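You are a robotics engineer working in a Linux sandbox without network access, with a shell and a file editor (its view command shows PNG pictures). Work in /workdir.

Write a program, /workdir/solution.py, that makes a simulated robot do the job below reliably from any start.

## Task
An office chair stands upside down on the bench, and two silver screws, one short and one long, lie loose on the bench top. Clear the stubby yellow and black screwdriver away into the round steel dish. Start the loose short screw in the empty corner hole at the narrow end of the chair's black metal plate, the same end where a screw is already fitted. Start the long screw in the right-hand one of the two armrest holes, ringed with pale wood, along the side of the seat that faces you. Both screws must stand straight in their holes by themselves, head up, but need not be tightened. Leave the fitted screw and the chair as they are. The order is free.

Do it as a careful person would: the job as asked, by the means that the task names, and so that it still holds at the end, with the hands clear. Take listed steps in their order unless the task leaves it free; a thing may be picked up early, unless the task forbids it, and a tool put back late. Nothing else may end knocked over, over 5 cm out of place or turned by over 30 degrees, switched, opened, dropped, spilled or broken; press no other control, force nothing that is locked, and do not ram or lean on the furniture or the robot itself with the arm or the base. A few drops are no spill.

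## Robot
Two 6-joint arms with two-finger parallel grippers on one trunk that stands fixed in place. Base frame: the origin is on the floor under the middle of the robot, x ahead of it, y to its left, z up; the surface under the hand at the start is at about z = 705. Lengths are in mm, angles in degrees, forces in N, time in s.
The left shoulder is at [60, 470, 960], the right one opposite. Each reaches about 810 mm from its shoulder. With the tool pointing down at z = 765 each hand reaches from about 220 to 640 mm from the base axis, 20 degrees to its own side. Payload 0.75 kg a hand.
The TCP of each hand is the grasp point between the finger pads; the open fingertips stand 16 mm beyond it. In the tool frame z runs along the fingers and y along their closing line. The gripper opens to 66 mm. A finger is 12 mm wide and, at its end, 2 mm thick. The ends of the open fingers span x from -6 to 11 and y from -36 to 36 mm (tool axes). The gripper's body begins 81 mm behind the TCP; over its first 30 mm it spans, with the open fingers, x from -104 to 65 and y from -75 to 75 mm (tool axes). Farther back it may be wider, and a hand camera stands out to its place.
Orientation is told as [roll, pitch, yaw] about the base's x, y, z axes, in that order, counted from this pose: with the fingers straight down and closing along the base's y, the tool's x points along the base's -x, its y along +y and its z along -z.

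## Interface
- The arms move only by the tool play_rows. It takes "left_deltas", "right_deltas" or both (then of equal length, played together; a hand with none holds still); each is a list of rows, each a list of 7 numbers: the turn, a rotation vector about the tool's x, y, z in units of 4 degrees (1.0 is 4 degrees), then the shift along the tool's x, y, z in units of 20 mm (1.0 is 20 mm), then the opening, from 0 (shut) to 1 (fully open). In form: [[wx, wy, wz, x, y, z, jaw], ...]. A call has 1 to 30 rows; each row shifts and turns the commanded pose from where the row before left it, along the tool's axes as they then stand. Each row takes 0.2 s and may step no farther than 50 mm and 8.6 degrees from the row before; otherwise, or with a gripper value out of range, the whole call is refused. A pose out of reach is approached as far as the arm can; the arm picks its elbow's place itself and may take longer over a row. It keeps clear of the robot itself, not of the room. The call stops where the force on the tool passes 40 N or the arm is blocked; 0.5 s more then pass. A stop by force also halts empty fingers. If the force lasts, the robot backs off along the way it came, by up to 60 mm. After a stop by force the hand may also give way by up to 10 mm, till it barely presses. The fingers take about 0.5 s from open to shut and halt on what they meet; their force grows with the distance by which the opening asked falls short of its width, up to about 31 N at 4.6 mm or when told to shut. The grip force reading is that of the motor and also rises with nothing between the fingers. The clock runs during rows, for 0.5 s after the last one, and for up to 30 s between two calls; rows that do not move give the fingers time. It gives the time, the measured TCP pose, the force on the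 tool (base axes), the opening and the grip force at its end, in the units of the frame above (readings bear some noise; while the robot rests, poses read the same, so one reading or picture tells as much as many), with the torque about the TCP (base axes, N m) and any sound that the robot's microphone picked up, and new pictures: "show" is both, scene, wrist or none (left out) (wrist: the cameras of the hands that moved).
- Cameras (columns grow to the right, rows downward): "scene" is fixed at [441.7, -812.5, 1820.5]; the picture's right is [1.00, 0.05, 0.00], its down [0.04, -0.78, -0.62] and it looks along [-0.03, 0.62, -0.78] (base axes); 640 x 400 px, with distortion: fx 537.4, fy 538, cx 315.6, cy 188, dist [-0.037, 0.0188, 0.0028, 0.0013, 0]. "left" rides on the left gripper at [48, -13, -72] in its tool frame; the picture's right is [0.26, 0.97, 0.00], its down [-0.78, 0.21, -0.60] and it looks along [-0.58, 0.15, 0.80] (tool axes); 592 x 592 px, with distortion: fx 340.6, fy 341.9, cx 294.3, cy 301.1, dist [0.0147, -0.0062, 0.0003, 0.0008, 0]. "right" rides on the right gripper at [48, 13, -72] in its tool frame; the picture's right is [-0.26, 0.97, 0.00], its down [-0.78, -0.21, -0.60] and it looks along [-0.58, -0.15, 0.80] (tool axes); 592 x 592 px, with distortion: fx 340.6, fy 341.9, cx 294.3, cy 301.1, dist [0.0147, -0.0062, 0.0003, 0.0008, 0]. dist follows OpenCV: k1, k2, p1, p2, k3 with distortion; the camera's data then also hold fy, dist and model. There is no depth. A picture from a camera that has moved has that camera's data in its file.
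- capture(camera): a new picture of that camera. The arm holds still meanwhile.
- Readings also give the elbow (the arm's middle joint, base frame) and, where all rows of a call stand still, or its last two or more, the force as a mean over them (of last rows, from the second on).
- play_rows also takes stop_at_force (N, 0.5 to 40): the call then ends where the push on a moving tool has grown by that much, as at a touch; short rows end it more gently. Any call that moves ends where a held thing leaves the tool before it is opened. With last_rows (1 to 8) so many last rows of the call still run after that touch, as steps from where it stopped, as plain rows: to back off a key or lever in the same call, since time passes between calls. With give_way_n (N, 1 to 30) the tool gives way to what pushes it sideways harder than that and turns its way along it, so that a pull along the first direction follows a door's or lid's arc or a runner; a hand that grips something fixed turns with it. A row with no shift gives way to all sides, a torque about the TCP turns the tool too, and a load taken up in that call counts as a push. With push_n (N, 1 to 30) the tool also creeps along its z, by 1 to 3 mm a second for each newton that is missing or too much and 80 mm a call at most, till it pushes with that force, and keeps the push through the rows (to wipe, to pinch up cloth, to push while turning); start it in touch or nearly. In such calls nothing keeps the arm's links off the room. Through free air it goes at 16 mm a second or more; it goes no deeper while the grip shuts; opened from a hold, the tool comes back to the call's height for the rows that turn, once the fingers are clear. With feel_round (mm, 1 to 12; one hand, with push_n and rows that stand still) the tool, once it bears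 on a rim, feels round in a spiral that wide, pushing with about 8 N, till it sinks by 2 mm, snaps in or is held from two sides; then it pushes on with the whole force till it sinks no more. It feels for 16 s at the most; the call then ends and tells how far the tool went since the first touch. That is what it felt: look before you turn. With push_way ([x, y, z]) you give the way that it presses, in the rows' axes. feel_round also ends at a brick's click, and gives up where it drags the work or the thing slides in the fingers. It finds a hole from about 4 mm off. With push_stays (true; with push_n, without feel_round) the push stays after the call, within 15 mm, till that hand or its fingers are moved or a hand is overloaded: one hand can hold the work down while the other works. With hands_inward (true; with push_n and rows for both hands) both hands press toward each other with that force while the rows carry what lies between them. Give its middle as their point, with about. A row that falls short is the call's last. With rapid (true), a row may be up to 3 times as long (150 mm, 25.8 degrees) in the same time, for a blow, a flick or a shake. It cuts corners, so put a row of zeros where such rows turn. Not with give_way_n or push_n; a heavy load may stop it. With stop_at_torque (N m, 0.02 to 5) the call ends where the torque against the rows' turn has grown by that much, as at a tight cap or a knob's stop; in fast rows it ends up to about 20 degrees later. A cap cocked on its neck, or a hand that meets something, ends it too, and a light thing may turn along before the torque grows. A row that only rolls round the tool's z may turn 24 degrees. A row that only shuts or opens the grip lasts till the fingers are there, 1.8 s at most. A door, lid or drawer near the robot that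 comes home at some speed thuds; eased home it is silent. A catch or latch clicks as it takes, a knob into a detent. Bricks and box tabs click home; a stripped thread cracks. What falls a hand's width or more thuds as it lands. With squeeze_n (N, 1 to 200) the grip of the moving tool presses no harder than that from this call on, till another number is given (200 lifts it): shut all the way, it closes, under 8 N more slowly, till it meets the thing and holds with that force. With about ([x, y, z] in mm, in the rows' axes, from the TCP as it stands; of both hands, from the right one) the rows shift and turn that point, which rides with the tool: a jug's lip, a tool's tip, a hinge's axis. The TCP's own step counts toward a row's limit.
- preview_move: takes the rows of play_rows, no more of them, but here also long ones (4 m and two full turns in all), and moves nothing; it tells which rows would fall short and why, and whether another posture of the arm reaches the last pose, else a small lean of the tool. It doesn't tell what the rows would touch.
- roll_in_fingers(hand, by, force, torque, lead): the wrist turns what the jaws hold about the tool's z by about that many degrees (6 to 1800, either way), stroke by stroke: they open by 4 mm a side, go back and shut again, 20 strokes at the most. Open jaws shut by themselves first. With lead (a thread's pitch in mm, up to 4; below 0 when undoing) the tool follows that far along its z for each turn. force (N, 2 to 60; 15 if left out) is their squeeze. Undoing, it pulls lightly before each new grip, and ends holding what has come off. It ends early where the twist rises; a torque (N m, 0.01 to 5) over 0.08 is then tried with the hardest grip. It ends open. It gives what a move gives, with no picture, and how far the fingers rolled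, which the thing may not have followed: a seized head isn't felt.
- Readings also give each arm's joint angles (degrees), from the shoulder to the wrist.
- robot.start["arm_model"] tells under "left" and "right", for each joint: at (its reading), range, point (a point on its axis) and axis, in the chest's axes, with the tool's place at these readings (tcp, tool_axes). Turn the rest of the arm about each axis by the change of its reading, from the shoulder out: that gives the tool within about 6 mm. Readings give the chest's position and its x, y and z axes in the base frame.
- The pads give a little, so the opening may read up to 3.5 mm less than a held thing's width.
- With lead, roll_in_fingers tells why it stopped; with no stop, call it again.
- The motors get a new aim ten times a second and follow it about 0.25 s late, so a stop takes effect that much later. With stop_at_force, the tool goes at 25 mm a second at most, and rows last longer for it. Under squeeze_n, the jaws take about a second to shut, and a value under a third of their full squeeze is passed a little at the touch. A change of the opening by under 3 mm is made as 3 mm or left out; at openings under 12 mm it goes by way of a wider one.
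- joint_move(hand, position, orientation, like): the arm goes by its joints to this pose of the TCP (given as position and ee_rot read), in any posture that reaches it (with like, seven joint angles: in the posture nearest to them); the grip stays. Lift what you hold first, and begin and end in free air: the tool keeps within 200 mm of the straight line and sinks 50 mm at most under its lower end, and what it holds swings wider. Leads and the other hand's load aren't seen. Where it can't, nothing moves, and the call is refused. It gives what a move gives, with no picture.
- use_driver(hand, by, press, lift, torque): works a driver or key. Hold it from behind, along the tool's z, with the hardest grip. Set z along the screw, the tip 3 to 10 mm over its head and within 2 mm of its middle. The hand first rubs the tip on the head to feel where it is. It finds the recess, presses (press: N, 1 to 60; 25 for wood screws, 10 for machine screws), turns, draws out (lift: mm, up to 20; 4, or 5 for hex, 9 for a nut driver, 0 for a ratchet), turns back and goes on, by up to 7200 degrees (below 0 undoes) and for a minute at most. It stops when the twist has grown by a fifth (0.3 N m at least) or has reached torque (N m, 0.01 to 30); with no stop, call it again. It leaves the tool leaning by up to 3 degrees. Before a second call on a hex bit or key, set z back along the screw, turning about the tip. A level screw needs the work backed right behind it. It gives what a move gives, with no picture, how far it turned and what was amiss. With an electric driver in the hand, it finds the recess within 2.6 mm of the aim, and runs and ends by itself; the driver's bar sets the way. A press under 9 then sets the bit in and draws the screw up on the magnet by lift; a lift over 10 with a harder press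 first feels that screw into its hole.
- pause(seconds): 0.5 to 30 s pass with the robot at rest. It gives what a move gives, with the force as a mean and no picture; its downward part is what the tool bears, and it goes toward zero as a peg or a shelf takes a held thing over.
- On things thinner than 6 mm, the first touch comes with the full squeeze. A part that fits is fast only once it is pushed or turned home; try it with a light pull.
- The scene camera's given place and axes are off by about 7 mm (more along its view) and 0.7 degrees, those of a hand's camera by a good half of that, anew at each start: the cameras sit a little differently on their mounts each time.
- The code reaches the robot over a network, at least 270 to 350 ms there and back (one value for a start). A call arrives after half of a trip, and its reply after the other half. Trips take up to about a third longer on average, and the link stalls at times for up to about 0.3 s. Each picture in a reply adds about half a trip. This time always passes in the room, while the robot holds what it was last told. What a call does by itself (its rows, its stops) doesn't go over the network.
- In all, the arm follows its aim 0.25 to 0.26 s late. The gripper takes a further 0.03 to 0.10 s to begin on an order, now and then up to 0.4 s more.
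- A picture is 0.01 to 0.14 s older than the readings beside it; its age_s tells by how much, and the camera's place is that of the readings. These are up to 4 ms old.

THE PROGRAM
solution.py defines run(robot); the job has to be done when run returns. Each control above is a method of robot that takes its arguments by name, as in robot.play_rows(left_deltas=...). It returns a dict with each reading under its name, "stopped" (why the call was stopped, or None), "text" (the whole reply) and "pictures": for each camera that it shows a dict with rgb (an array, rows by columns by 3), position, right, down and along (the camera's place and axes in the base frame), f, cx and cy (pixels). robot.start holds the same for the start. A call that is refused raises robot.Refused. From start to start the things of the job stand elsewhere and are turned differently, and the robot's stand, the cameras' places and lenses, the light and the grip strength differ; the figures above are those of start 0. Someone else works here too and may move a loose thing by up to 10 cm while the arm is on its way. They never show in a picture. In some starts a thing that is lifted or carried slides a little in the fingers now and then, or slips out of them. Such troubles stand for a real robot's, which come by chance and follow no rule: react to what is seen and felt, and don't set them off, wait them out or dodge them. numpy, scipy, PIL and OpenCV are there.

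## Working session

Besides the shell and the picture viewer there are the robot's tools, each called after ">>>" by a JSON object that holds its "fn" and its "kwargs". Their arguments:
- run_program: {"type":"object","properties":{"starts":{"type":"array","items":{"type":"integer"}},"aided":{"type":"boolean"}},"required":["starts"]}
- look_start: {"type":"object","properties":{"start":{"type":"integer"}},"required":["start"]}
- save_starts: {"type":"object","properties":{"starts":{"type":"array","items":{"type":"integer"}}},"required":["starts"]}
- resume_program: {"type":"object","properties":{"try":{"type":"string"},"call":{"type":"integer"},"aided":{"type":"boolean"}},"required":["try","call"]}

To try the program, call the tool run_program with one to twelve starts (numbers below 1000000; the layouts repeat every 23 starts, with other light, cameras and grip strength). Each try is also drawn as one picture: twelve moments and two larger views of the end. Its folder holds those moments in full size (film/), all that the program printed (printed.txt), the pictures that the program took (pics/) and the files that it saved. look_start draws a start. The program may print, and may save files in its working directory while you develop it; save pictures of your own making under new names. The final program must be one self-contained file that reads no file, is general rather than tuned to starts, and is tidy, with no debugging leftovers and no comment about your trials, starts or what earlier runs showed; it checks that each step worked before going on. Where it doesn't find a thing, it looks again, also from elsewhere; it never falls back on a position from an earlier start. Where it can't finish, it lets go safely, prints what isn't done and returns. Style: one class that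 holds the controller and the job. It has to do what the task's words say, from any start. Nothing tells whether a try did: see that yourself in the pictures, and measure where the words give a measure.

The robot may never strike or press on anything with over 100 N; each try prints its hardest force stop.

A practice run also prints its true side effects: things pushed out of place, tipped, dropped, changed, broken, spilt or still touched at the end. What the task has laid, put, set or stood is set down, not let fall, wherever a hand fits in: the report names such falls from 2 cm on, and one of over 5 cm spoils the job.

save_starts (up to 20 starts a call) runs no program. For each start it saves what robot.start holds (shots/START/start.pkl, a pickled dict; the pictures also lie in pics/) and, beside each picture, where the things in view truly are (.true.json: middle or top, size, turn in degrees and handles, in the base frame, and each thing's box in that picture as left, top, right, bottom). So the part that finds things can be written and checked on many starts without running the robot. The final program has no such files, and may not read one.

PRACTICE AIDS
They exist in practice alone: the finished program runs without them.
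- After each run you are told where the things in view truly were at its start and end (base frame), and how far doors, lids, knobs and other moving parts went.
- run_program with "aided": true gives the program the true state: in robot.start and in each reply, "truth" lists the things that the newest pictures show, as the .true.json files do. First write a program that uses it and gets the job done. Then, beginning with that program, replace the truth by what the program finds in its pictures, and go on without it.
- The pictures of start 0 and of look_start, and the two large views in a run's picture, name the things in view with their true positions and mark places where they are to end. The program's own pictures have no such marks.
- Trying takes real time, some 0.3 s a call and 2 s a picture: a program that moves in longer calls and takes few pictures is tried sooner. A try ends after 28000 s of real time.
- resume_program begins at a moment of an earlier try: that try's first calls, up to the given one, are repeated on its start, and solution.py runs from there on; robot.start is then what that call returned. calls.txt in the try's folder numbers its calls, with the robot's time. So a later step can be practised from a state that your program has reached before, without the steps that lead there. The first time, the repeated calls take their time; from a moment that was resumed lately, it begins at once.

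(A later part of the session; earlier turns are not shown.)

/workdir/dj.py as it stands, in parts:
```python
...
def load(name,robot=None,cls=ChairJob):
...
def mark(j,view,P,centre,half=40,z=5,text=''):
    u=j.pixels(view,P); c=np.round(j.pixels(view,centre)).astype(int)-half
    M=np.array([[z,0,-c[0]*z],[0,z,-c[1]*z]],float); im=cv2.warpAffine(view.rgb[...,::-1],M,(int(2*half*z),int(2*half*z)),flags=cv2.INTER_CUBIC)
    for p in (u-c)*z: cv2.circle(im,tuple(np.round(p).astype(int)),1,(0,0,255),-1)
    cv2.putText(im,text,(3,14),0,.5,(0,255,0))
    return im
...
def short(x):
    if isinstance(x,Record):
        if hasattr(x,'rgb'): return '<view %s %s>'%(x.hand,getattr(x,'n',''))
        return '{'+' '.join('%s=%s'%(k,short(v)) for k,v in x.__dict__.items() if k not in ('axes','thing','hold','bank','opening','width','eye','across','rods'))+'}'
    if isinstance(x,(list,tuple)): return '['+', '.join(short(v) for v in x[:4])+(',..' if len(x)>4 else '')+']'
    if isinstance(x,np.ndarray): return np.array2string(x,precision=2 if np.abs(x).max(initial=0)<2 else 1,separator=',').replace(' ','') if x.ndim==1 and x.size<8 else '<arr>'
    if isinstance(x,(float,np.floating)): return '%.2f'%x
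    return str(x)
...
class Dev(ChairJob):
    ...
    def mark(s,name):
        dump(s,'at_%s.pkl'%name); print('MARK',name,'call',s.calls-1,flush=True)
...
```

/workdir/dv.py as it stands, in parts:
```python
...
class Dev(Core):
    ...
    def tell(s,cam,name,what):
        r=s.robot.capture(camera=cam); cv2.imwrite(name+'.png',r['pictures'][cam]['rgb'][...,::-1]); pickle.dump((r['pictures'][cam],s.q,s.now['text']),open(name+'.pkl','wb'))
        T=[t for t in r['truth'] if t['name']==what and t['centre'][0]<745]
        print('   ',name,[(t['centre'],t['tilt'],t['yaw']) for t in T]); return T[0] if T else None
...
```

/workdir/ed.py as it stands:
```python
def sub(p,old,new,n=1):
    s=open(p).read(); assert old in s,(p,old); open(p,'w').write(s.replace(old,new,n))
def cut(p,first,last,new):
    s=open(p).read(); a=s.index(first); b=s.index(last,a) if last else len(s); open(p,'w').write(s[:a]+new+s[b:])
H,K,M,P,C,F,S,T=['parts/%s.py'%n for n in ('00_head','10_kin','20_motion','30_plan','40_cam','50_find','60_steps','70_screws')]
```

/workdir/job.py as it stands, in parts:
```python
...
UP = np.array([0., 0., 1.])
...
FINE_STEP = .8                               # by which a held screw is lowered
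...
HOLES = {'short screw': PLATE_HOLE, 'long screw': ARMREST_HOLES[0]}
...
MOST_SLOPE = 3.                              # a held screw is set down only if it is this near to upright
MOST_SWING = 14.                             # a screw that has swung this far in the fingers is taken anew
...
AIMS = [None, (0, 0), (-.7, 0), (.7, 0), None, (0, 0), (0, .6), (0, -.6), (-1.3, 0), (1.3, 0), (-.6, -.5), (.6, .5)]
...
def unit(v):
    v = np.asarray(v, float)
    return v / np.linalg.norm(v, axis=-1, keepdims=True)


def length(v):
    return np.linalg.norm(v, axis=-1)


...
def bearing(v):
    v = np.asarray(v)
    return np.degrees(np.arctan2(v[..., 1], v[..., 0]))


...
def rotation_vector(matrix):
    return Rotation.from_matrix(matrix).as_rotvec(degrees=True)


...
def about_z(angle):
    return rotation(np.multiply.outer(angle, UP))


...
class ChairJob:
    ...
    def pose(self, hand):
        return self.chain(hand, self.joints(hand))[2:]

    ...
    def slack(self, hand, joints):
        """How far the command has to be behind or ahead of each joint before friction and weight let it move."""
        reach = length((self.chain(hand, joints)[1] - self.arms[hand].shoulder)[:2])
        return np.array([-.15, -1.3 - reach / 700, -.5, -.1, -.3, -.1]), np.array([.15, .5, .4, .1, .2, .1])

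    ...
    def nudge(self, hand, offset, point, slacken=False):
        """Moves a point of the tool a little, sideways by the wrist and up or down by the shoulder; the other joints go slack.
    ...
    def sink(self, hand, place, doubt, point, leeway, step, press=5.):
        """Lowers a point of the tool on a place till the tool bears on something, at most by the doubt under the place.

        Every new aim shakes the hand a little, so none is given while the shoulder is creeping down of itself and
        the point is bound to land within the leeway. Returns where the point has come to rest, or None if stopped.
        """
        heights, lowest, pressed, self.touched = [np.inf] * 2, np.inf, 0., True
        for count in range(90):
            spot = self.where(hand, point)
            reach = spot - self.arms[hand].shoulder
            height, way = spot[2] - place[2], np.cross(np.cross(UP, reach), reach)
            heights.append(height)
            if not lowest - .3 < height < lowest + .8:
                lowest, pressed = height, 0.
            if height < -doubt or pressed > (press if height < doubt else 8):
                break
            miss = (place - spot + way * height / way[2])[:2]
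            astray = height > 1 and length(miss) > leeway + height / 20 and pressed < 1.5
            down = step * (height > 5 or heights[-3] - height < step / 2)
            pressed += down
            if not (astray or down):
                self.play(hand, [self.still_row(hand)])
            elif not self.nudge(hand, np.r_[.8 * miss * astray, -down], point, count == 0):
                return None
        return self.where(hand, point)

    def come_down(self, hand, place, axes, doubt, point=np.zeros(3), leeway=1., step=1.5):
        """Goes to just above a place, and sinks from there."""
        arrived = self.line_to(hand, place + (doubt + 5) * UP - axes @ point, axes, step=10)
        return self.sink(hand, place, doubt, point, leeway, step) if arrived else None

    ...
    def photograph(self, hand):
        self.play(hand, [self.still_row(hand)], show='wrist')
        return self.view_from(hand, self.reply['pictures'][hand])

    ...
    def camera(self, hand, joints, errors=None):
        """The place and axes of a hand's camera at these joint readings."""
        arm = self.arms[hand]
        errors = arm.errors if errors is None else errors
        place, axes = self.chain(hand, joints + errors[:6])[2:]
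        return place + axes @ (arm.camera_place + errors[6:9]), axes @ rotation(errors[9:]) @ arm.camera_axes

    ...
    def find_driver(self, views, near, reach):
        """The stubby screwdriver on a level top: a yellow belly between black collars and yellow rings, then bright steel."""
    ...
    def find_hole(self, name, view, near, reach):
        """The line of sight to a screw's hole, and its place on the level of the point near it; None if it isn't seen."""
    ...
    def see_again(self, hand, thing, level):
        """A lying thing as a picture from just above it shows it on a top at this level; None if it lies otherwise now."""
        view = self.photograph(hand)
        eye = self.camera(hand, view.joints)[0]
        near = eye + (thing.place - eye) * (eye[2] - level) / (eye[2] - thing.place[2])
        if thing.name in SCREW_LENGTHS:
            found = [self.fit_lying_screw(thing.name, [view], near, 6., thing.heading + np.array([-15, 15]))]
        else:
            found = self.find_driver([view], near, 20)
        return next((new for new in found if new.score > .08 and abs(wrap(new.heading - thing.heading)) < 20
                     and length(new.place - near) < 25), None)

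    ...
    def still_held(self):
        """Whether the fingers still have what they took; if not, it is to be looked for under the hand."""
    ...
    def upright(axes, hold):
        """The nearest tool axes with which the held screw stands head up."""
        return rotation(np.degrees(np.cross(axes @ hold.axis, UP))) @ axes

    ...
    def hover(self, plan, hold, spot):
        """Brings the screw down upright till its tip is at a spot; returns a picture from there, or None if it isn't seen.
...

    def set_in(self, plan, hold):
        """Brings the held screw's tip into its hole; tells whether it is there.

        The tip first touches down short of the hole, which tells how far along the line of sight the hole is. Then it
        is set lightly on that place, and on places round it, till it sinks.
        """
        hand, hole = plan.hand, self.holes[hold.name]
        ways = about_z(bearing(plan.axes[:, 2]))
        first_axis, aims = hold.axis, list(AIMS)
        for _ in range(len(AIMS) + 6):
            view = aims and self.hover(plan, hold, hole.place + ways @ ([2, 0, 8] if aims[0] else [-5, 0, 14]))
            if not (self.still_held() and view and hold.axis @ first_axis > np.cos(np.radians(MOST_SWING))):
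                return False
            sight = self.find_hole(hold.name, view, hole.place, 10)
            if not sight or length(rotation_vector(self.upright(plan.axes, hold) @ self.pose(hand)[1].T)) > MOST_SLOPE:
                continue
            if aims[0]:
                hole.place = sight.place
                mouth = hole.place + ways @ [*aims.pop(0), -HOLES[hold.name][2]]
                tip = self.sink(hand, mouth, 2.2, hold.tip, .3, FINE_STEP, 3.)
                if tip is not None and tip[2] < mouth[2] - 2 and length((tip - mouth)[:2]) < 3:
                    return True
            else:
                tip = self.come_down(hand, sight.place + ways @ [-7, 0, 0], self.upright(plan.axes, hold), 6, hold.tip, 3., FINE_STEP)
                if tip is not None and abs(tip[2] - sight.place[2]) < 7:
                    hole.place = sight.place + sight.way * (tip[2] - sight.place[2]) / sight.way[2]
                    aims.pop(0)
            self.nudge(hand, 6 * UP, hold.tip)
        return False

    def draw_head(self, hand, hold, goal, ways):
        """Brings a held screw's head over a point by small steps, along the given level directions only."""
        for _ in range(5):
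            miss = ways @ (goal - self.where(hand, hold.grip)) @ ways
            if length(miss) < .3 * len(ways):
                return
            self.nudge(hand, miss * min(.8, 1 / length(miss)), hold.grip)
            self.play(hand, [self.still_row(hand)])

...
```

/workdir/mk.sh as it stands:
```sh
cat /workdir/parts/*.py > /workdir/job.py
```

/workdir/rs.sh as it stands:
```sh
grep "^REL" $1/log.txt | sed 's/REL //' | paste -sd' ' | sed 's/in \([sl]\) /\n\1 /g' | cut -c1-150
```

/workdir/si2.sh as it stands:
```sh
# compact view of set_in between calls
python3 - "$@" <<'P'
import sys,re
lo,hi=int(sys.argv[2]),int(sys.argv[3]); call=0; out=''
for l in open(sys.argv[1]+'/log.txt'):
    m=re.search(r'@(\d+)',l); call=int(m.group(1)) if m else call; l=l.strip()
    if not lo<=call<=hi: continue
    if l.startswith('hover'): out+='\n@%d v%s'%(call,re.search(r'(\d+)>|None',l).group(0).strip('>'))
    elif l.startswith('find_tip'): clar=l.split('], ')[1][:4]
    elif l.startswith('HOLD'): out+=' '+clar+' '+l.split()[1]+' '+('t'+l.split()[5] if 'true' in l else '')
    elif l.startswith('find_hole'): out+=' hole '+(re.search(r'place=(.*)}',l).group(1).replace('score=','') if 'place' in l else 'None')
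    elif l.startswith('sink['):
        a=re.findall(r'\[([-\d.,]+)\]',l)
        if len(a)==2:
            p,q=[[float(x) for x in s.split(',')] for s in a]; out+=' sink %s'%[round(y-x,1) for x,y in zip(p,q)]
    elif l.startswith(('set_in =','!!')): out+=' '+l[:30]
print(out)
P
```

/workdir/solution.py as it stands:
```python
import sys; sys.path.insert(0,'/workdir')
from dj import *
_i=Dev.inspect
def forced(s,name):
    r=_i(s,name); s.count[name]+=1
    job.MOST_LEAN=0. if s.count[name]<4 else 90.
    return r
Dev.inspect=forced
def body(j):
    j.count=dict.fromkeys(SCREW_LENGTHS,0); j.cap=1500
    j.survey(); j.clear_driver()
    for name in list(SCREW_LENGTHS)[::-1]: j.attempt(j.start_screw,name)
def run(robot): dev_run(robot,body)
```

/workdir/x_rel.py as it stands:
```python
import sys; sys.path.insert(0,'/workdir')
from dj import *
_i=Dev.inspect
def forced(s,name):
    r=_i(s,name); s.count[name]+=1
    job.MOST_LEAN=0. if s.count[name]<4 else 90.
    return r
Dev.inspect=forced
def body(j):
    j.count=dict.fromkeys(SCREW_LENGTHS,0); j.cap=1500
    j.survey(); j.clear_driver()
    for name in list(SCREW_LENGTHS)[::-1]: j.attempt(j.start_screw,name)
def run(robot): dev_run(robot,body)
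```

View /workdir/o.png

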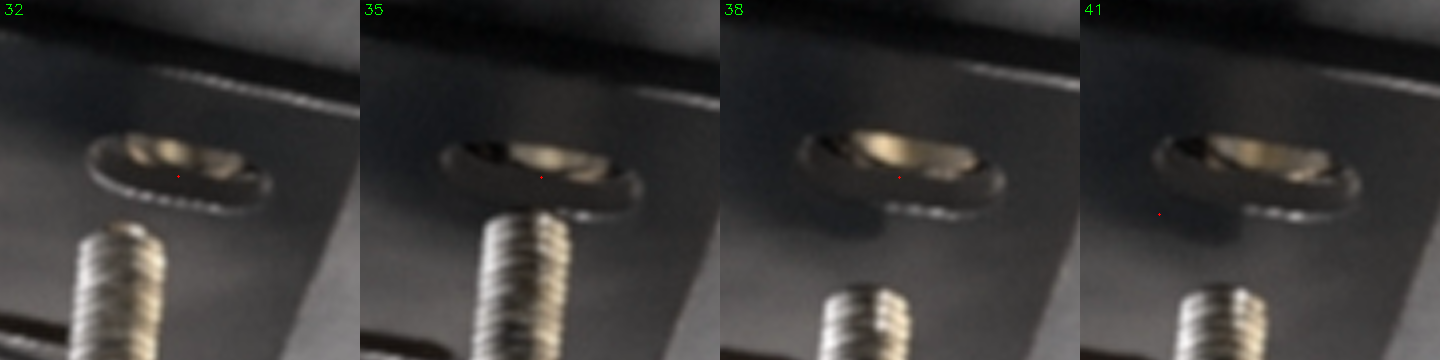

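```bash
cd /workdir; sh si2.sh runs/061_start5 762 838;  sh si2.sh runs/061_start5 1391 1479; sh si2.sh runs/061_start17 483 753; sh si2.sh runs/061_start17 1027 1397; sh si2.sh runs/061_start14 249 256;  sh si2.sh runs/061_start14 1410 1653; grep -h "locate_hole =" runs/061_start17/log.txt runs/061_start14/log.txt runs/061_start5/log.txt | cut -c1-50
```

```text
@768 v90 0.40 [17.7,0.5,28.4] t3 hole [580.1,-191.2,791.4] 1.46 sink [1.5, -0.5, -0.5]
@803 v93 0.41 [17.7,0.5,28.4] t3 hole [580.9,-191.4,790.9] 1.18 sink [2.1, 0.0, 2.5]
@830 v96 0.41 [21.3,1.3,24.2] t5 hole [580.9,-191.4,790.9] 1.01
@837 v99 0.36 [25.,2.2,17.6] t7 set_in = False @838 139s

@1397 v162 0.46 [26.3,-2.8,31.7] t6 hole [384.,-200.3,786.2] 1.99
@1404 v165 0.47 [26.3,-3.,31.6] t1 hole [384.2,-200.3,786.2] 2.22 sink [3.7, 1.4, -6.0]
@1478 v168 0.45 [20.7,-4.3,36.6] t3 set_in = False @1479 159s

@489 v62 0.29 [21.9,-0.1,26.5] t1 hole [640.6,181.9,788.5] 1.46 sink [-0.2, 1.5, -1.3]
@537 v65 0.27 [20.1,0.3,28.4] t1 hole [642.9,182.7,787.2] 1.43
@544 v68 0.33 [20.4,0.3,28.2] t7 hole [642.5,182.5,787.2] 1.57 sink [0.2, 0.3, -0.1]
@576 v71 0.29 [20.2,0.5,28.4] t6 hole [642.5,182.3,787.2] 1.45 sink [0.6, -0.2, -0.8]
@604 v74 0.32 [20.3,0.4,28.3] t8 hole [642.5,182.3,787.2] 1.51 sink [1.9, -0.6, 2.7]
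@647 v77 0.32 [20.1,0.7,28.5] t7 hole [642.3,181.9,787.2] 1.48 sink [0.7, -0.2, 0.0]
@686 v80 0.32 [20.1,0.6,28.5] t7 hole [642.,182.3,787.2] 1.63 sink [0.0, 0.7, -0.7]
@720 v83 0.33 [19.8,0.6,28.7] t7 hole [642.2,182.3,787.2] 1.65 sink [0.3, 0.1, -2.3] set_in = True @753 518s

@1033 v109 0.34 [26.9,3.9,31.2] t11 hole [511.3,36.8,784.5] 1.72
@1040 v112 0.43 [27.1,4.9,30.7] t4 hole [511.5,36.6,784.5] 1.72 sink [-0.6, 0.1, 2.0]
@1077 v115 0.44 [27.,6.8,30.2] t8 hole [508.5,37.,786.5] 1.75
@1084 v118 0.44 [26.9,7.8,30.] t6 set_in = False @1085 96s sink [-0.9, -2.1, -0.1] sink [0.9, -0.5, 0.7]
@1155 v125 0.45 [28.,2.1,32.4] t5 hole [508.5,37.2,786.5] 1.66
@1162 v128 0.43 [27.9,2.4,32.5] t2 hole [508.3,37.,786.5] 1.73 sink [0.3, -1.3, -0.8]
@1209 v131 0.45 [27.6,2.3,32.9] t2 hole [509.6,37.1,785.7] 1.85 sink [0.5, -0.6, -0.2]
@1241 v134 0.42 [27.4,2.4,33.1] t1 hole [509.8,37.1,785.7] 1.73 sink [1.0, -0.2, 0.1]
@1276 v137 0.43 [27.2,2.3,33.3] t1 hole [509.8,36.9,785.7] 1.81 sink [0.1, 0.0, 0.0]
@1307 v140 0.43 [27.1,2.3,33.4] t1 hole [509.6,36.9,785.7] 1.78 sink [1.6, -1.1, 0.0]
@1366 v143 0.43 [26.8,2.3,33.8] t1 hole [509.6,36.9,785.7] 1.85 sink [-0.6, 0.6, -2.4] set_in = True @1397 386s

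@255 vNone 0.19 [19.6,-0.,27.4] t29 set_in = False @256 15s

@1416 v153 0.40 [20.1,-0.8,28.5] t3 hole [582.7,-191.1,795.1] 1.36 sink [1.7, 1.0, -0.4]
@1446 v156 0.41 [20.2,-0.9,28.4] t2 hole None
@1453 v159 0.39 [20.2,-1.,28.4] t1 hole [582.9,-191.5,794.7] 1.10 sink [1.8, -0.2, 3.3]
@1482 v162 0.38 [20.1,-0.9,28.5] t1 hole [582.9,-190.9,794.7] 1.35 sink [0.6, 0.7, 0.2]
@1512 v165 0.38 [20.2,-0.9,28.4] t2 hole [582.7,-190.9,794.7] 1.37 sink [0.6, 0.0, 0.2]
@1539 v168 0.37 [20.,-0.9,28.6] t1 hole [582.7,-191.3,794.7] 1.38 sink [-1.0, -0.2, 0.1]
@1575 v171 0.39 [20.1,-0.9,28.5] t2 hole [583.1,-191.3,794.8] 1.17 sink [0.9, -0.3, 0.2]
@1604 v174 0.40 [20.,-1.,28.6] t2 hole [583.5,-190.7,794.8] 1.17 sink [0.5, -0.3, 0.1]
@1628 v177 0.39 [20.1,-0.9,28.5] t2 hole [582.9,-191.5,794.8] 1.37 sink [0.3, -0.4, -2.7] set_in = True @1653 407s
  locate_hole = {place=[640.2,181.8,788.3] looks=[
  locate_hole = {place=[509.7,36.8,784.5] looks=[{
  locate_hole = {place=[583.7,-191.3,793.8] looks=
  locate_hole = {place=[387.9,-198.,791.1] looks=[
  locate_hole = {place=[582.2,-193.9,789.5] looks=
  locate_hole = {place=[386.8,-200.1,786.2] looks=
```

```bash
cd /workdir; sed -n '/>clear_driver/,/clear_driver =/p' runs/061_start17/log.txt | cut -c1-210 | tr -s ' ' | head -24; grep -B7 -A4 "STOP" runs/061_start1/log.txt | cut -c1-210 | tr -s ' '; grep -B9 -A2 "STOP" runs/061_start5/log.txt | cut -c1-210 | tr -s ' '
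```

```text
>clear_driver @35
 >locate dish @35
 find_dish = [{name=dish place=[290.,40.,705.] score=0.59}] @37 1s
 find[dish, [<view right 16>]] = [{name=dish place=[290.,40.,705.] score=0.59}] @37 1s
 locate = {name=dish place=[290.,40.,705.] score=0.59} @37 14s
 >locate screwdriver @37
 find[screwdriver, [<view right 17>]] = [{name=screwdriver place=[493.,49.7,785.] heading=332 score=3.48 grip=[493.,49.7,800.5]}] @39 0s
 locate = {name=screwdriver place=[493.,49.7,785.] heading=332 score=3.48 grip=[493.,49.7,800.5]} @39 6s
 plan_transfer = [{hand=left place=[486.,46.8,813.7] cost=6.43 entry=[55.6,39.4,71.7,-45.3,52.5,43.1]}, {hand=left place=[304.8,54.8,740.] cost=0.00 entry=[45.4,36.5,90.2,42.3,60.9,-113.4]}] @39 0s
 >pick_up @39
 set_jaws[54.00] = 54.10 @42 1s
 see_again = None @44 2s
 straddle = None @44 3s
 set_jaws[66.00] = 66.00 @46 1s
 pick_up = None @46 18s
 >locate dish @46
 find_dish = [{name=dish place=[292.,42.,705.] score=0.63}] @48 1s
 find[dish, [<view left 19>]] = [{name=dish place=[292.,42.,705.] score=0.63}] @48 1s
 locate = {name=dish place=[292.,42.,705.] score=0.63} @48 6s
 >locate screwdriver @48
 find[screwdriver, [<view left 20>]] = [{name=screwdriver place=[497.5,52.7,785.] heading=332 score=4.91 grip=[497.5,52.7,800.5]}] @51 0s
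 locate = {name=screwdriver place=[497.5,52.7,785.] heading=332 score=4.91 grip=[497.5,52.7,800.5]} @51 9s
 plan_transfer = [{hand=left place=[490.5,49.8,813.7] cost=6.58 entry=[55.,39.4,71.7,-45.2,52.1,42.6]}, {hand=left place=[306.8,56.8,740.] cost=0.00 entry=[45.1,36.5,90.2,42.2,61.1,-113.6]}] @51 0s
 >pick_up @51
 sink[[440.9,-46.,808.4]] = [440.2,-45.9,807.1] @68 27s
 come_down[[440.9,-46.,808.4]] = [440.2,-45.9,807.1] @68 28s
 straddle = {name=screwdriver place=[445.,-46.3,785.] heading=324 score=4.87 grip=[445.,-46.3,800.5]} @68 31s
 set_jaws[0] = 32.20 @69 2s
 pick_up = {name=screwdriver grip=[4.1,-0.,7.] measured=False} @71 42s
 carry = True @74 9s
 find_dish = [{name=dish place=[260.,-154.,705.] score=0.29}] @75 1s
 !!STOP stopped in row 2 (right hand): the force on the tool passed its limit at 41 N (the readings are from after the stop); the commanded pose is now the measured one
 sink[[269.8,-170.9,733.7]] = None @124 52s
 come_down[[269.8,-170.9,733.7]] = None @124 55s
 set_jaws[45.00] = 45.40 @125 1s
 set_jaws[66.00] = 66.00 @127 1s
 plan_transfer = [{hand=left place=[329.9,59.9,721.] cost=1.50 entry=[56.6,38.3,82.3,-0.,59.4,-5.6]}, {hand=left place=[328.9,62.6,721.] cost=5.26 entry=[56.5,37.8,83.2,-0.,59.,-18.5]}] @1509 1s
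 >pick_up @1509
 set_jaws[30.00] = 30.00 @1512 1s
 see_again = {name=long screw place=[322.4,75.5,705.] heading=119.15 score=0.31 tip=[314.1,90.2,708.] axis=[0.48,-0.87,0.11] grip=[329.6,62.5,711.6]} @1514 2s
 sink[[331.3,59.4,721.]] = [332.5,58.3,723.7] @1530 15s
 come_down[[331.3,59.4,721.]] = [332.5,58.3,723.7] @1530 17s
 see_again = {name=long screw place=[322.,75.8,707.5] heading=118.49 score=0.34 tip=[313.9,90.6,710.5] axis=[0.47,-0.87,0.11] grip=[329.1,62.7,714.1]} @1531 2s
 straddle = {name=long screw place=[322.,75.8,707.5] heading=118.49 score=0.34 tip=[313.9,90.6,710.5] axis=[0.47,-0.87,0.11] grip=[329.1,62.7,714.1]} @1531 21s
 set_jaws[0] = 11.20 @1532 3s
 !!STOP stopped in row 3 (left hand): the held thing left the tool; the commanded pose is now the measured one
 set_jaws[66.00] = 65.60 @1536 2s
 pick_up = None @1536 44s
```

```bash
cd /workdir; python3 - <<'E'
from dj import *
import pickle
d=pickle.load(open('runs/061_start1/state.pkl','rb'))
for s in d['steps']:
    if 75<=s[0]<=124 and s[0]%2==0: print(s[0],short(s[2]) if s[2] is not None else '-',short(s[4]),short(s[5]) if s[5] is not None else '')
del d
j=load('runs/061_start17/state.pkl')
ims=[]
for n in (17,18,20):
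    v=j.all[n]; ims.append(mark(j,v,np.array([[493,49.7,800.5],[515,44,801]]),np.array([505,45,800.]),200,1,str(n)))
cv2.imwrite('o.png',np.hstack(ims))
E
grep -n "plan_transfer" runs/061_start1/log.txt | head -1 | cut -c1-250;  grep -n "locate = {name=dish" runs/061_start1/log.txt | head -3
```

```text
78 [0.,0.,-1.5] [274.4,-165.2,747.3] [0.14,0.48,-0.1,-0.1,0.38,0.22]
80 [0.,0.,-1.5] [273.3,-166.4,744.2] [0.09,0.48,-0.14,0.02,0.53,0.06]
82 [0.,0.,-1.5] [271.4,-168.7,740.9] [0.09,0.51,-0.31,-0.14,0.51,0.2]
84 [0.,0.,-1.5] [269.9,-171.1,737.4] [0.11,0.45,-0.37,-0.13,0.42,0.21]
86 - [270.7,-170.1,737.] 
88 [-0.,0.,-1.5] [270.3,-170.9,734.5] [0.36,0.4,-0.2,-0.77,0.21,1.1]
90 - [270.3,-170.7,734.4] 
92 - [270.4,-171.2,733.4] 
94 [-0.,0.,-1.5] [269.3,-171.9,731.2] [0.12,0.28,-0.07,-0.09,0.15,0.19]
96 - [269.3,-171.8,731.1] 
98 [-0.,-0.,-1.5] [268.9,-171.5,730.3] [0.22,0.61,-0.06,-0.73,0.34,0.93]
100 [-0.,-0.,-1.5] [269.,-171.5,730.3] [0.24,0.84,-0.05,-0.73,0.34,0.95]
102 - [269.8,-172.,729.] 
104 [-0.,-0.,-1.5] [269.8,-171.9,728.9] [0.15,1.09,-0.01,0.02,0.56,0.22]
106 [-0.,-0.,-1.5] [270.2,-172.,728.3] [0.35,1.36,0.21,-0.46,0.32,0.84]
108 - [270.5,-171.8,727.4] 
110 [-0.,-0.,-1.5] [270.5,-171.7,727.1] [0.34,1.55,0.44,-0.37,0.24,0.75]
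112 - [270.6,-171.4,726.1] 
114 [-0.,-0.,-1.5] [270.5,-171.3,725.5] [0.21,1.8,0.35,-0.04,0.81,0.12]
116 - [270.3,-171.5,725.] 
118 [-0.,-0.,-1.5] [270.3,-171.4,724.9] [0.3,2.4,0.5,-0.5,0.6,0.6]
120 [-0.,-0.,-1.5] [270.1,-171.5,724.6] [0.3,2.7,0.7,-0.3,0.3,0.3]
122 [-0.,-0.,-1.5] [269.9,-171.7,724.2] [0.3,3.2,0.6,-0.5,0.4,0.5]
124 [-0.,-0.,-1.5] [270.3,-171.9,724.6] [0.,0.,0.,0.,0.,0.]
13:  plan_transfer = [{hand=right place=[443.9,-46.3,808.4] cost=3.03 entry=[46.8,36.9,68.2,3.6,59.2,-102.7]}, {hand=right place=[269.8,-172.9,733.7] cost=0.00 entry=[54.8,17.8,116.4,0.,45.9,114.8]}] @39 0s
9:  locate = {name=dish place=[260.,-156.,705.] score=0.60} @37 17s
33:  locate = {name=dish place=[262.,-154.,705.] score=0.59} @129 7s
48:    locate = {name=dish place=[262.,-154.,705.] score=0.61} @144 10s
```

View /workdir/o.png

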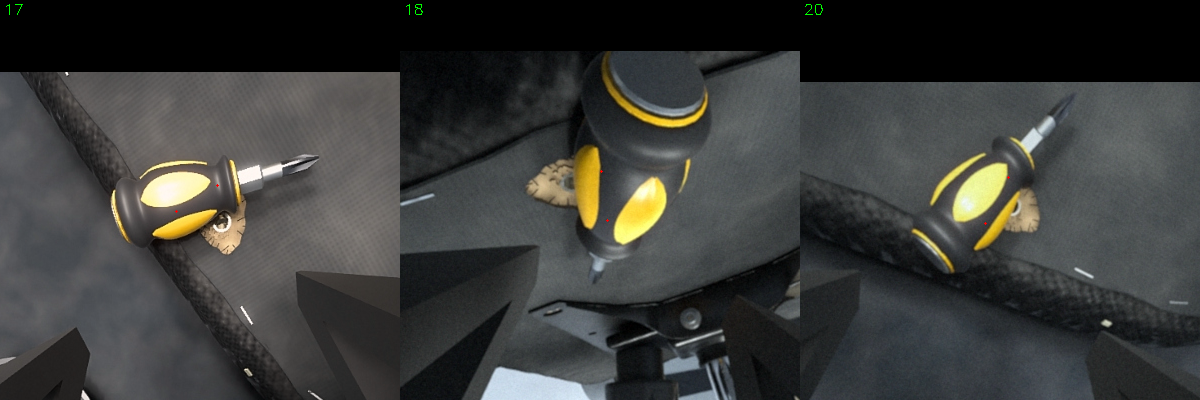

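```bash
cd /workdir; python3 - <<'E'
from ed import *
sub(M,"""        heights, lowest, pressed, self.touched = [np.inf] * 2, np.inf, 0., True
""","""        arm, heights, lowest, pressed, self.touched = self.arms[hand], [np.inf] * 2, np.inf, 0., True
""")
sub(M,"reach = spot - self.arms[hand].shoulder","reach = spot - arm.shoulder")
sub(M,"""            if height < -doubt or pressed > (press if height < doubt else 8):
""","""            strain = np.radians(arm.command - arm.joints - self.slack(hand, arm.joints)[1])[1] * length(reach)
            if height < -doubt or max(pressed, strain - 4) > (press if height < doubt else 8):
""")
sub(S,'''        """A lying thing as a picture from just above it shows it on a top at this level; None if it lies otherwise now."""
        view = self.photograph(hand)
        eye = self.camera(hand, view.joints)[0]
''','''        """A lying thing as a picture from just above it shows it on a top at this level; None if it lies otherwise now.

        The screwdriver's pattern can't be made out from low down; there its grip will tell.
        """
        view = self.photograph(hand)
        eye = self.camera(hand, view.joints)[0]
''')
sub(S,'''        else:
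            found = self.find_driver([view], near, 20)
''','''        else:
            found = self.find_driver([view], near, 20) if unit(eye - near)[2] > .7 else [thing]
''')
cut(T,"    def set_in(","    def draw_head(",'''    def set_in(self, plan, hold):
        """Brings the held screw's tip into its hole; tells whether it is there.

        The tip first touches down beside the hole, which tells how far along the line of sight the hole is. Then it
        is set lightly on that place, and on places round it, till it sinks.
        """
        hand, hole = plan.hand, self.holes[hold.name]
        ways = about_z(bearing(plan.axes[:, 2]))
        first_axis, aims = hold.axis, list(AIMS)
        for _ in range(len(AIMS) + 6):
            view = aims and self.hover(plan, hold, hole.place + ways @ [2, 0, 8 if aims[0] else 14])
            if not (self.still_held() and view and hold.axis @ first_axis > np.cos(np.radians(MOST_SWING))):
                return False
            sight = self.find_hole(hold.name, view, hole.place, 4 if aims[0] else 10)
            if not sight or length(rotation_vector(self.upright(plan.axes, hold) @ self.pose(hand)[1].T)) > MOST_SLOPE:
                continue
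            if aims[0]:
                hole.place = sight.place
                mouth = hole.place + ways @ [*aims.pop(0), -HOLES[hold.name][2]]
                tip = self.sink(hand, mouth, 2.2, hold.tip, .3, FINE_STEP, 3.)
                if tip is not None and tip[2] < mouth[2] - 2 and length((tip - mouth)[:2]) < 3:
                    return True
                on_top = tip is not None and 1.5 < tip[2] - sight.place[2] < 7
            else:
                beside = sight.place + self.chair.axes @ [12, 0, 0]
                tip = self.come_down(hand, beside, self.upright(plan.axes, hold), 6, hold.tip, 3., FINE_STEP)
                on_top = tip is not None and -5.9 < tip[2] - sight.place[2] < 7
                del aims[:int(on_top)]
            if on_top:
                hole.place = sight.place + sight.way * (tip[2] - sight.place[2]) / sight.way[2]
            self.nudge(hand, 6 * UP, hold.tip)
        return False

''')
E
sh mk.sh; python3 -c "import dj"; cp x_rel.py solution.py
```

```text
(no output)
```

```bash
cd /workdir; python3 - <<'E'
from ed import *
sub(T,"""                on_top = tip is not None and -5.9 < tip[2] - sight.place[2] < 7
                del aims[:int(on_top)]
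""","""                on_top = tip is not None and abs(tip[2] - sight.place[2]) < 7
                if on_top and tip[2] > sight.place[2] - 5.5:
                    aims.pop(0)
""")
E
sh mk.sh; python3 -c "import dj"; cp x_rel.py solution.py
```

```text
(no output)
```

>>> {"fn": "run_program", "kwargs": {"starts": [1,5,17,2], "aided": true}}

```text
start 1: the program ran to its end; ended at 2036 s after 1334 calls; force stops 0; side effects: none; picture: runs/062_start1/film.png
truly, at the start (base frame, mm): stubby screwdriver middle [465.0, -56.0, 801.0], turned -17.0 degrees; screw dish middle [264.0, -156.0, 718.0], turned -110.0 degrees; short screw middle [314.0, 169.0, 710.0], turned 0.0 degrees; near left plate hole top [591.0, 80.0, 780.0], turned -102.0 degrees; long screw middle [285.0, 86.0, 710.0], turned -90.0 degrees; near right armrest hole top [460.0, -65.0, 780.0], turned -102.0 degrees; castor middle [349.0, -2.0, 1167.0], turned -102.0 degrees; castor socket middle [518.0, -296.0, 1135.0], turned to 0.0 degrees (shut 0.0, open 360.0); gas lift middle [650.0, -27.0, 1061.0], slid to -0.0 (shut -100.0, open 0.0); five-star base middle [650.0, -27.0, 1120.0], turned to -0.0 degrees (shut 0.0, open 360.0); tension knob middle [650.0, -101.0, 852.0], turned to 360.0 degrees (shut 0.0, open 1440.0)
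truly, at the end (base frame, mm): stubby screwdriver middle [266.0, -155.0, 726.0], turned -148.0 degrees; screw dish middle [264.0, -156.0, 718.0], turned -110.0 degrees; short screw middle [591.0, 81.0, 793.0], turned 100.0 degrees; near left plate hole top [591.0, 80.0, 780.0], turned -102.0 degrees; long screw middle [459.0, -63.0, 797.0], turned 134.0 degrees; near right armrest hole top [460.0, -65.0, 780.0], turned -102.0 degrees; tilt housing middle [650.0, -34.0, 840.0], turned to -0.0 degrees (shut 0.0, open 12.0); tilt mechanism middle [650.0, -20.0, 803.0], turned -90.0 degrees; chair seat middle [668.0, -13.0, 745.0], turned -102.0 degrees; tension knob middle [650.0, -101.0, 852.0], turned to 360.0 degrees (shut 0.0, open 1440.0); short screw middle [709.0, 80.0, 779.0], turned -82.0 degrees; red screwdriver middle [644.0, 143.0, 800.0], turned 174.0 degrees; height lever middle [747.0, -2.0, 845.0], turned to -0.0 degrees (shut 0.0, open 12.0); gas lift middle [650.0, -27.0, 1060.0], slid to -0.4 (shut -100.0, open 0.0); five-star base middle [650.0, -27.0, 1120.0], turned to -0.0 degrees (shut 0.0, open 360.0); castor middle [349.0, -2.0, 1166.0], turned -102.0 degrees
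truly, parts that move: castor socket turns from 0 (shut) to 360 (open) degrees: 0 at the start, 0 to 0 on the way, 0 at the end; gas lift slides from -100 (shut) to 0 (open) mm: -0 at the start, -0.4 to -0 on the way, -0.4 at the end; five-star base turns from 0 (shut) to 360 (open) degrees: -0 at the start, -0 to -0 on the way, -0 at the end; tension knob turns from 0 (shut) to 1440 (open) degrees: 360 at the start, 360 to 360 on the way, 360 at the end; tilt housing turns from 0 (shut) to 12 (open) degrees: -0 at the start, -0 to -0 on the way, -0 at the end; height lever turns from 0 (shut) to 12 (open) degrees: -0 at the start, -0 to -0 on the way, -0 at the end
2227 s

start 5: the program ran to its end; ended at 2278 s after 1500 calls; force stops 0; side effects: screw short is still touched; picture: runs/062_start5/film.png
truly, at the start (base frame, mm): stubby screwdriver middle [396.0, -191.0, 801.0], turned -62.0 degrees; screw dish middle [223.0, -42.0, 718.0], turned 61.0 degrees; short screw middle [447.0, 74.0, 710.0], turned -45.0 degrees; near left plate hole top [581.0, -184.0, 780.0], turned -147.0 degrees; long screw middle [368.0, 37.0, 710.0], turned -135.0 degrees; near right armrest hole top [385.0, -194.0, 780.0], turned -147.0 degrees; castor middle [352.0, -71.0, 1167.0], turned -147.0 degrees; gas lift middle [547.0, -302.0, 1061.0], slid to -0.0 (shut -100.0, open 0.0); five-star base middle [547.0, -302.0, 1120.0], turned to -0.0 degrees (shut 0.0, open 360.0); tension knob middle [494.0, -354.0, 852.0], turned to 360.0 degrees (shut 0.0, open 1440.0); tilt housing middle [542.0, -307.0, 840.0], turned to -0.0 degrees (shut 0.0, open 12.0); tilt mechanism middle [551.0, -297.0, 803.0], turned -135.0 degrees; height lever middle [633.0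, -353.0, 845.0], turned to -0.0 degrees (shut 0.0, open 12.0); chair seat middle [569.0, -305.0, 745.0], turned -147.0 degrees; castor socket middle [719.0, -57.0, 1135.0], turned to -0.0 degrees (shut 0.0, open 360.0); castor middle [704.0, -66.0, 1167.0], turned -147.0 degrees
truly, at the end (base frame, mm): stubby screwdriver middle [218.0, -46.0, 726.0], turned -45.0 degrees; screw dish middle [223.0, -42.0, 718.0], turned 61.0 degrees; short screw middle [588.0, -196.0, 801.0], turned 116.0 degrees; near left plate hole top [581.0, -185.0, 780.0], turned -147.0 degrees; long screw middle [386.0, -196.0, 797.0], turned 179.0 degrees; near right armrest hole top [385.0, -195.0, 780.0], turned -147.0 degrees; short screw middle [664.0, -268.0, 779.0], turned -127.0 degrees; tilt mechanism middle [551.0, -297.0, 803.0], turned -135.0 degrees; red screwdriver middle [663.0, -177.0, 800.0], turned 128.0 degrees; tilt housing middle [542.0, -307.0, 840.0], turned to -0.0 degrees (shut 0.0, open 12.0); chair seat middle [569.0, -305.0, 745.0], turned -147.0 degrees; height lever middle [633.0, -353.0, 845.0], turned to -0.0 degrees (shut 0.0, open 12.0); tension knob middle [494.0, -355.0, 852.0], turned to 360.0 degrees (shut 0.0, open 1440.0); gas lift middle [547.0, -302.0, 1060.0], slid to -0.4 (shut -100.0, open 0.0); five-star base middle [547.0, -302.0, 1120.0], turned to -0.0 degrees (shut 0.0, open 360.0); castor socket middle [719.0, -57.0, 1135.0], turned to 0.0 degrees (shut 0.0, open 360.0)
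truly, parts that move: gas lift slides from -100 (shut) to 0 (open) mm: -0 at the start, -0.4 to -0 on the way, -0.4 at the end; five-star base turns from 0 (shut) to 360 (open) degrees: -0 at the start, -0 to -0 on the way, -0 at the end; tension knob turns from 0 (shut) to 1440 (open) degrees: 360 at the start, 360 to 360 on the way, 360 at the end; tilt housing turns from 0 (shut) to 12 (open) degrees: -0 at the start, -0 to -0 on the way, -0 at the end; height lever turns from 0 (shut) to 12 (open) degrees: -0 at the start, -0 to -0 on the way, -0 at the end; castor socket turns from 0 (shut) to 360 (open) degrees: -0 at the start, -0 to -0 on the way, 0 at the end
2555 s

start 17: the program ran to its end; ended at 2428 s after 1500 calls; force stops 0; side effects: screw short is still touched; picture: runs/062_start17/film.png
truly, at the start (base frame, mm): stubby screwdriver middle [515.0, 44.0, 801.0], turned -17.0 degrees; screw dish middle [291.0, 39.0, 718.0], turned -114.0 degrees; short screw middle [364.0, 269.0, 710.0], turned 0.0 degrees; near left plate hole top [641.0, 180.0, 780.0], turned -102.0 degrees; long screw middle [335.0, 186.0, 710.0], turned -90.0 degrees; near right armrest hole top [510.0, 35.0, 780.0], turned -102.0 degrees; castor middle [399.0, 98.0, 1167.0], turned -102.0 degrees; castor socket middle [568.0, -196.0, 1135.0], turned to 0.0 degrees (shut 0.0, open 360.0); castor middle [645.0, 351.0, 1167.0], turned -102.0 degrees; gas lift middle [700.0, 73.0, 1061.0], slid to -0.0 (shut -100.0, open 0.0); five-star base middle [700.0, 73.0, 1120.0], turned to -0.0 degrees (shut 0.0, open 360.0); tension knob middle [700.0, -1.0, 852.0], turned to 360.0 degrees (shut 0.0, open 1440.0); tilt housing middle [700.0, 66.0, 840.0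], turned to -0.0 degrees (shut 0.0, open 12.0); tilt mechanism middle [700.0, 79.0, 803.0], turned -90.0 degrees
truly, at the end (base frame, mm): stubby screwdriver middle [290.0, 31.0, 726.0], turned 136.0 degrees; screw dish middle [291.0, 39.0, 718.0], turned -114.0 degrees; short screw middle [641.0, 180.0, 800.0], turned 164.0 degrees; near left plate hole top [641.0, 180.0, 780.0], turned -102.0 degrees; long screw middle [510.0, 37.0, 797.0], turned 92.0 degrees; near right armrest hole top [510.0, 35.0, 780.0], turned -102.0 degrees; tilt mechanism middle [700.0, 79.0, 803.0], turned -90.0 degrees; red screwdriver middle [694.0, 243.0, 800.0], turned 174.0 degrees; tilt housing middle [700.0, 66.0, 840.0], turned to -0.0 degrees (shut 0.0, open 12.0); chair seat middle [718.0, 87.0, 745.0], turned -102.0 degrees; height lever middle [797.0, 98.0, 845.0], turned to -0.0 degrees (shut 0.0, open 12.0); tension knob middle [700.0, -1.0, 852.0], turned to 360.0 degrees (shut 0.0, open 1440.0); gas lift middle [700.0, 73.0, 1060.0], slid to -0.4 (shut -100.0, open 0.0); five-star base middle [700.0, 73.0, 1120.0], turned to -0.0 degrees (shut 0.0, open 360.0); castor middle [645.0, 351.0, 1167.0], turned -102.0 degrees; castor middle [399.0, 98.0, 1166.0], turned -102.0 degrees
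truly, parts that move: castor socket turns from 0 (shut) to 360 (open) degrees: 0 at the start, 0 to 0 on the way, 0 at the end; gas lift slides from -100 (shut) to 0 (open) mm: -0 at the start, -0.4 to -0 on the way, -0.4 at the end; five-star base turns from 0 (shut) to 360 (open) degrees: -0 at the start, -0 to -0 on the way, -0 at the end; tension knob turns from 0 (shut) to 1440 (open) degrees: 360 at the start, 360 to 360 on the way, 360 at the end; tilt housing turns from 0 (shut) to 12 (open) degrees: -0 at the start, -0 to -0 on the way, -0 at the end; height lever turns from 0 (shut) to 12 (open) degrees: -0 at the start, -0 to -0 on the way, -0 at the end
2601 s

start 2: the program ran to its end; ended at 2204 s after 1500 calls; force stops 0; side effects: screw short is still touched; picture: runs/062_start2/film.png
truly, at the start (base frame, mm): stubby screwdriver middle [465.0, -106.0, 801.0], turned -17.0 degrees; screw dish middle [247.0, -211.0, 718.0], turned 26.0 degrees; short screw middle [314.0, 119.0, 710.0], turned 0.0 degrees; near left plate hole top [591.0, 30.0, 780.0], turned -102.0 degrees; long screw middle [285.0, 36.0, 710.0], turned -90.0 degrees; near right armrest hole top [460.0, -115.0, 780.0], turned -102.0 degrees; castor socket middle [517.0, -346.0, 1135.0], turned to 0.0 degrees (shut 0.0, open 360.0); castor middle [349.0, -52.0, 1167.0], turned -102.0 degrees; gas lift middle [650.0, -77.0, 1061.0], slid to -0.0 (shut -100.0, open 0.0); five-star base middle [650.0, -77.0, 1120.0], turned to -0.0 degrees (shut 0.0, open 360.0); tension knob middle [650.0, -151.0, 852.0], turned to 360.0 degrees (shut 0.0, open 1440.0); tilt housing middle [650.0, -84.0, 840.0], turned to -0.0 degrees (shut 0.0, open 12.0); red screwdriver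 middle [644.0, 93.0, 800.0], turned 174.0 degrees; tilt mechanism middle [650.0, -71.0, 803.0], turned -90.0 degrees; chair seat middle [668.0, -63.0, 745.0], turned -102.0 degrees; short screw middle [709.0, 30.0, 779.0], turned -82.0 degrees
truly, at the end (base frame, mm): stubby screwdriver middle [236.0, -212.0, 726.0], turned 135.0 degrees; screw dish middle [247.0, -212.0, 718.0], turned 26.0 degrees; short screw middle [594.0, 27.0, 816.0], turned 98.0 degrees; near left plate hole top [591.0, 30.0, 780.0], turned -102.0 degrees; long screw middle [462.0, -117.0, 797.0], turned 168.0 degrees; near right armrest hole top [460.0, -115.0, 780.0], turned -102.0 degrees; red screwdriver middle [644.0, 93.0, 800.0], turned 174.0 degrees; short screw middle [709.0, 30.0, 779.0], turned -82.0 degrees; tilt housing middle [650.0, -84.0, 840.0], turned to -0.0 degrees (shut 0.0, open 12.0); tilt mechanism middle [650.0, -71.0, 803.0], turned -90.0 degrees; chair seat middle [668.0, -63.0, 745.0], turned -102.0 degrees; height lever middle [747.0, -52.0, 845.0], turned to -0.0 degrees (shut 0.0, open 12.0); tension knob middle [650.0, -152.0, 852.0], turned to 360.0 degrees (shut 0.0, open 1440.0); gas lift middle [650.0, -77.0, 1060.0], slid to -0.4 (shut -100.0, open 0.0); five-star base middle [650.0, -77.0, 1120.0], turned to -0.0 degrees (shut 0.0, open 360.0); castor middle [349.0, -52.0, 1166.0], turned -102.0 degrees
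truly, parts that move: castor socket turns from 0 (shut) to 360 (open) degrees: 0 at the start, 0 to 0 on the way, 0 at the end; gas lift slides from -100 (shut) to 0 (open) mm: -0 at the start, -0.4 to -0 on the way, -0.4 at the end; five-star base turns from 0 (shut) to 360 (open) degrees: -0 at the start, -0 to -0 on the way, -0 at the end; tension knob turns from 0 (shut) to 1440 (open) degrees: 360 at the start, 360 to 360 on the way, 360 at the end; tilt housing turns from 0 (shut) to 12 (open) degrees: -0 at the start, -0 to -0 on the way, -0 at the end; height lever turns from 0 (shut) to 12 (open) degrees: -0 at the start, -0 to -0 on the way, -0 at the end
2464 s
```

```bash
cd /workdir; for r in 1 5 17 2; do sh ov.sh runs/062_start$r; sh rs.sh runs/062_start$r; done
```

```text
[driver @35] pick
[long @104] handy pick pick IN(6)@207-398 see13/t15 out IN(2)@456-529 see7/t7 out IN(2)@590-661 see12/t12 out IN(2)@720-787 see8/t7
[short @815] pick IN(2)@857-930 see5/t3 out IN(2)@977-1047 see18/t19 out IN(2)@1089-1167 see4/t2 out IN(3)@1213-1312 see2/t2

l [1.,-0.1,29.7] t1 z800 side [1.8,0.8,28.4] t1 z798 back [1.1,1.7,25.9] t5 z797 seen [-2.1,12.9] t15 
l [0.2,0.4,29.4] t7 z800 side [1.3,1.1,27.2] t5 z797 back [1.6,0.7,23.8] t3 z797 seen [-6.8,1.3] t7 
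l [0.3,-0.1,29.4] t1 z799 side [1.6,1.1,26.5] t1 z797 back [1.2,2.1,22.8] t5 z797 seen [5.,10.5] t12 
l [-0.1,0.,28.4] t2 z798 side [1.1,1.,26.7] t5 z797 back [1.8,2.,25.3] t7 z797 seen [5.9,5.] t7 
s [0.3,-0.2,18.3] t1 z795 side [0.3,0.1,17.] t1 z794 back [1.5,2.4,13.] t2 z793 seen [0.6,4.8] t3 
s [0.4,-0.1,18.6] t6 z796 side [1.2,0.8,17.9] t10 z795 back [0.7,1.,17.1] t11 z794 seen [12.5,13.3] t19 
s [-0.2,0.1,18.4] t5 z795 side [-0.1,0.2,18.1] t5 z795 back [1.4,1.1,15.3] t0 z793 seen [3.,3.] t2 
s [-0.7,-0.3,18.3] t8 z796 side [-0.7,-0.3,18.1] t8 z795 back [1.,0.8,15.2] t2 z793 seen [0.54,1.64] t2

[driver @37] pick
[long @105] handy pick pick IN(3)@231-357 see8/t5 out IN(6)@412-637 see9/t4 out IN(2)@690-766 see13/t14 out IN(2)@827-916 see10/t5
[short @953] handy pick pick IN(2)@1058-1121 see3/t3 out IN(3)@1173-1295 see13/t13 out

l [-0.1,-0.7,29.7] t1 z799 side [1.,0.4,28.5] t1 z798 back [2.1,2.1,26.5] t6 z797 seen [4.1,7.] t5 
l [1.6,1.1,29.2] t1 z799 side [1.9,1.,29.1] t1 z799 back [2.,1.6,28.7] t2 z799 seen [3.,8.7] t4 
l [0.5,0.4,29.3] t4 z799 side [0.9,1.3,28.5] t3 z799 back [1.8,1.5,26.9] t4 z797 seen [-10.2,7.6] t14 
l [0.4,0.8,29.4] t3 z800 side [1.9,1.,27.5] t2 z798 back [1.4,1.5,28.1] t3 z798 seen [3.2,9.7] t5 
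s [-0.2,0.4,17.7] t2 z795 side [0.4,0.6,18.1] t1 z795 back [1.2,1.6,16.2] t2 z793 seen [1.1,3.2] t3 
s [-0.8,0.6,17.4] t2 z794 side [-0.8,0.5,17.3] t2 z794 back [0.8,1.2,13.1] t1 z793 seen [5.1,-12.6] t13

[driver @35] pickNONE@46 pickNONE@57 pickNONE@68 pickNONE@79 pickNONE@90 pickNONE@101 pick
[long @163] handy pick pick IN(9)@277-561 see7/t7 out IN(3)@613-710 see8/t7 out IN(3)@766-859 see13/t14 out IN(3)@909-1030 see7/t7
[short @1057] pick IN(2)@1102-1187 see16/t17 out

l [0.8,1.,29.6] t1 z800 side [0.8,1.,29.5] t1 z799 back [2.4,1.,26.1] t3 z797 seen [6.7,2.6] t7 
l [0.9,0.4,29.3] t1 z798 side [0.7,1.1,28.7] t1 z798 back [1.8,1.5,26.7] t4 z797 seen [7.5,2.8] t7 
l [1.1,0.9,29.6] t0 z800 side [1.4,1.,28.4] t1 z798 back [1.1,1.6,27.6] t2 z797 seen [12.1,4.] t14 
l [0.6,0.2,29.3] t1 z799 side [1.,1.2,27.1] t3 z797 back [1.7,1.6,26.2] t3 z797 seen [7.4,2.2] t7 
s [0.5,0.1,18.4] t1 z795 side [1.9,0.2,16.8] t5 z794 back [1.1,2.3,15.1] t9 z793 seen [9.8,13.] t17

[driver @35] pick
[long @118] handy pick pick IN(6)@228-434 see11/t11 out IN(6)@491-710 see3/t2 out IN(2)@766-822 see11/t12 out IN(6)@875-1083 see12/t10
[short @1119] pick IN(4)@1159-1320 see10/t7 out

l [0.7,1.3,28.6] t1 z799 side [0.8,1.3,28.5] t1 z799 back [1.2,1.4,26.5] t3 z797 seen [3.3,10.5] t11 
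l [-0.2,0.3,29.1] t4 z799 side [-0.2,0.3,28.1] t4 z798 back [1.9,1.7,25.2] t2 z797 seen [-2.,2.3] t2 
l [-0.2,0.3,27.9] t8 z798 side [-1.2,-0.,26.5] t10 z797 back [1.5,1.8,20.6] t8 z797 seen [-11.6,0.6] t12 
l [-1.3,-0.4,29.3] t7 z799 side [-0.,1.4,26.8] t3 z797 back [2.,1.3,23.5] t0 z797 seen [-10.2,6.] t10 
s [0.6,1.,18.6] t1 z796 side [0.7,1.,18.3] t1 z795 back [1.6,1.2,15.9] t3 z793 seen [6.7,7.4] t7
```

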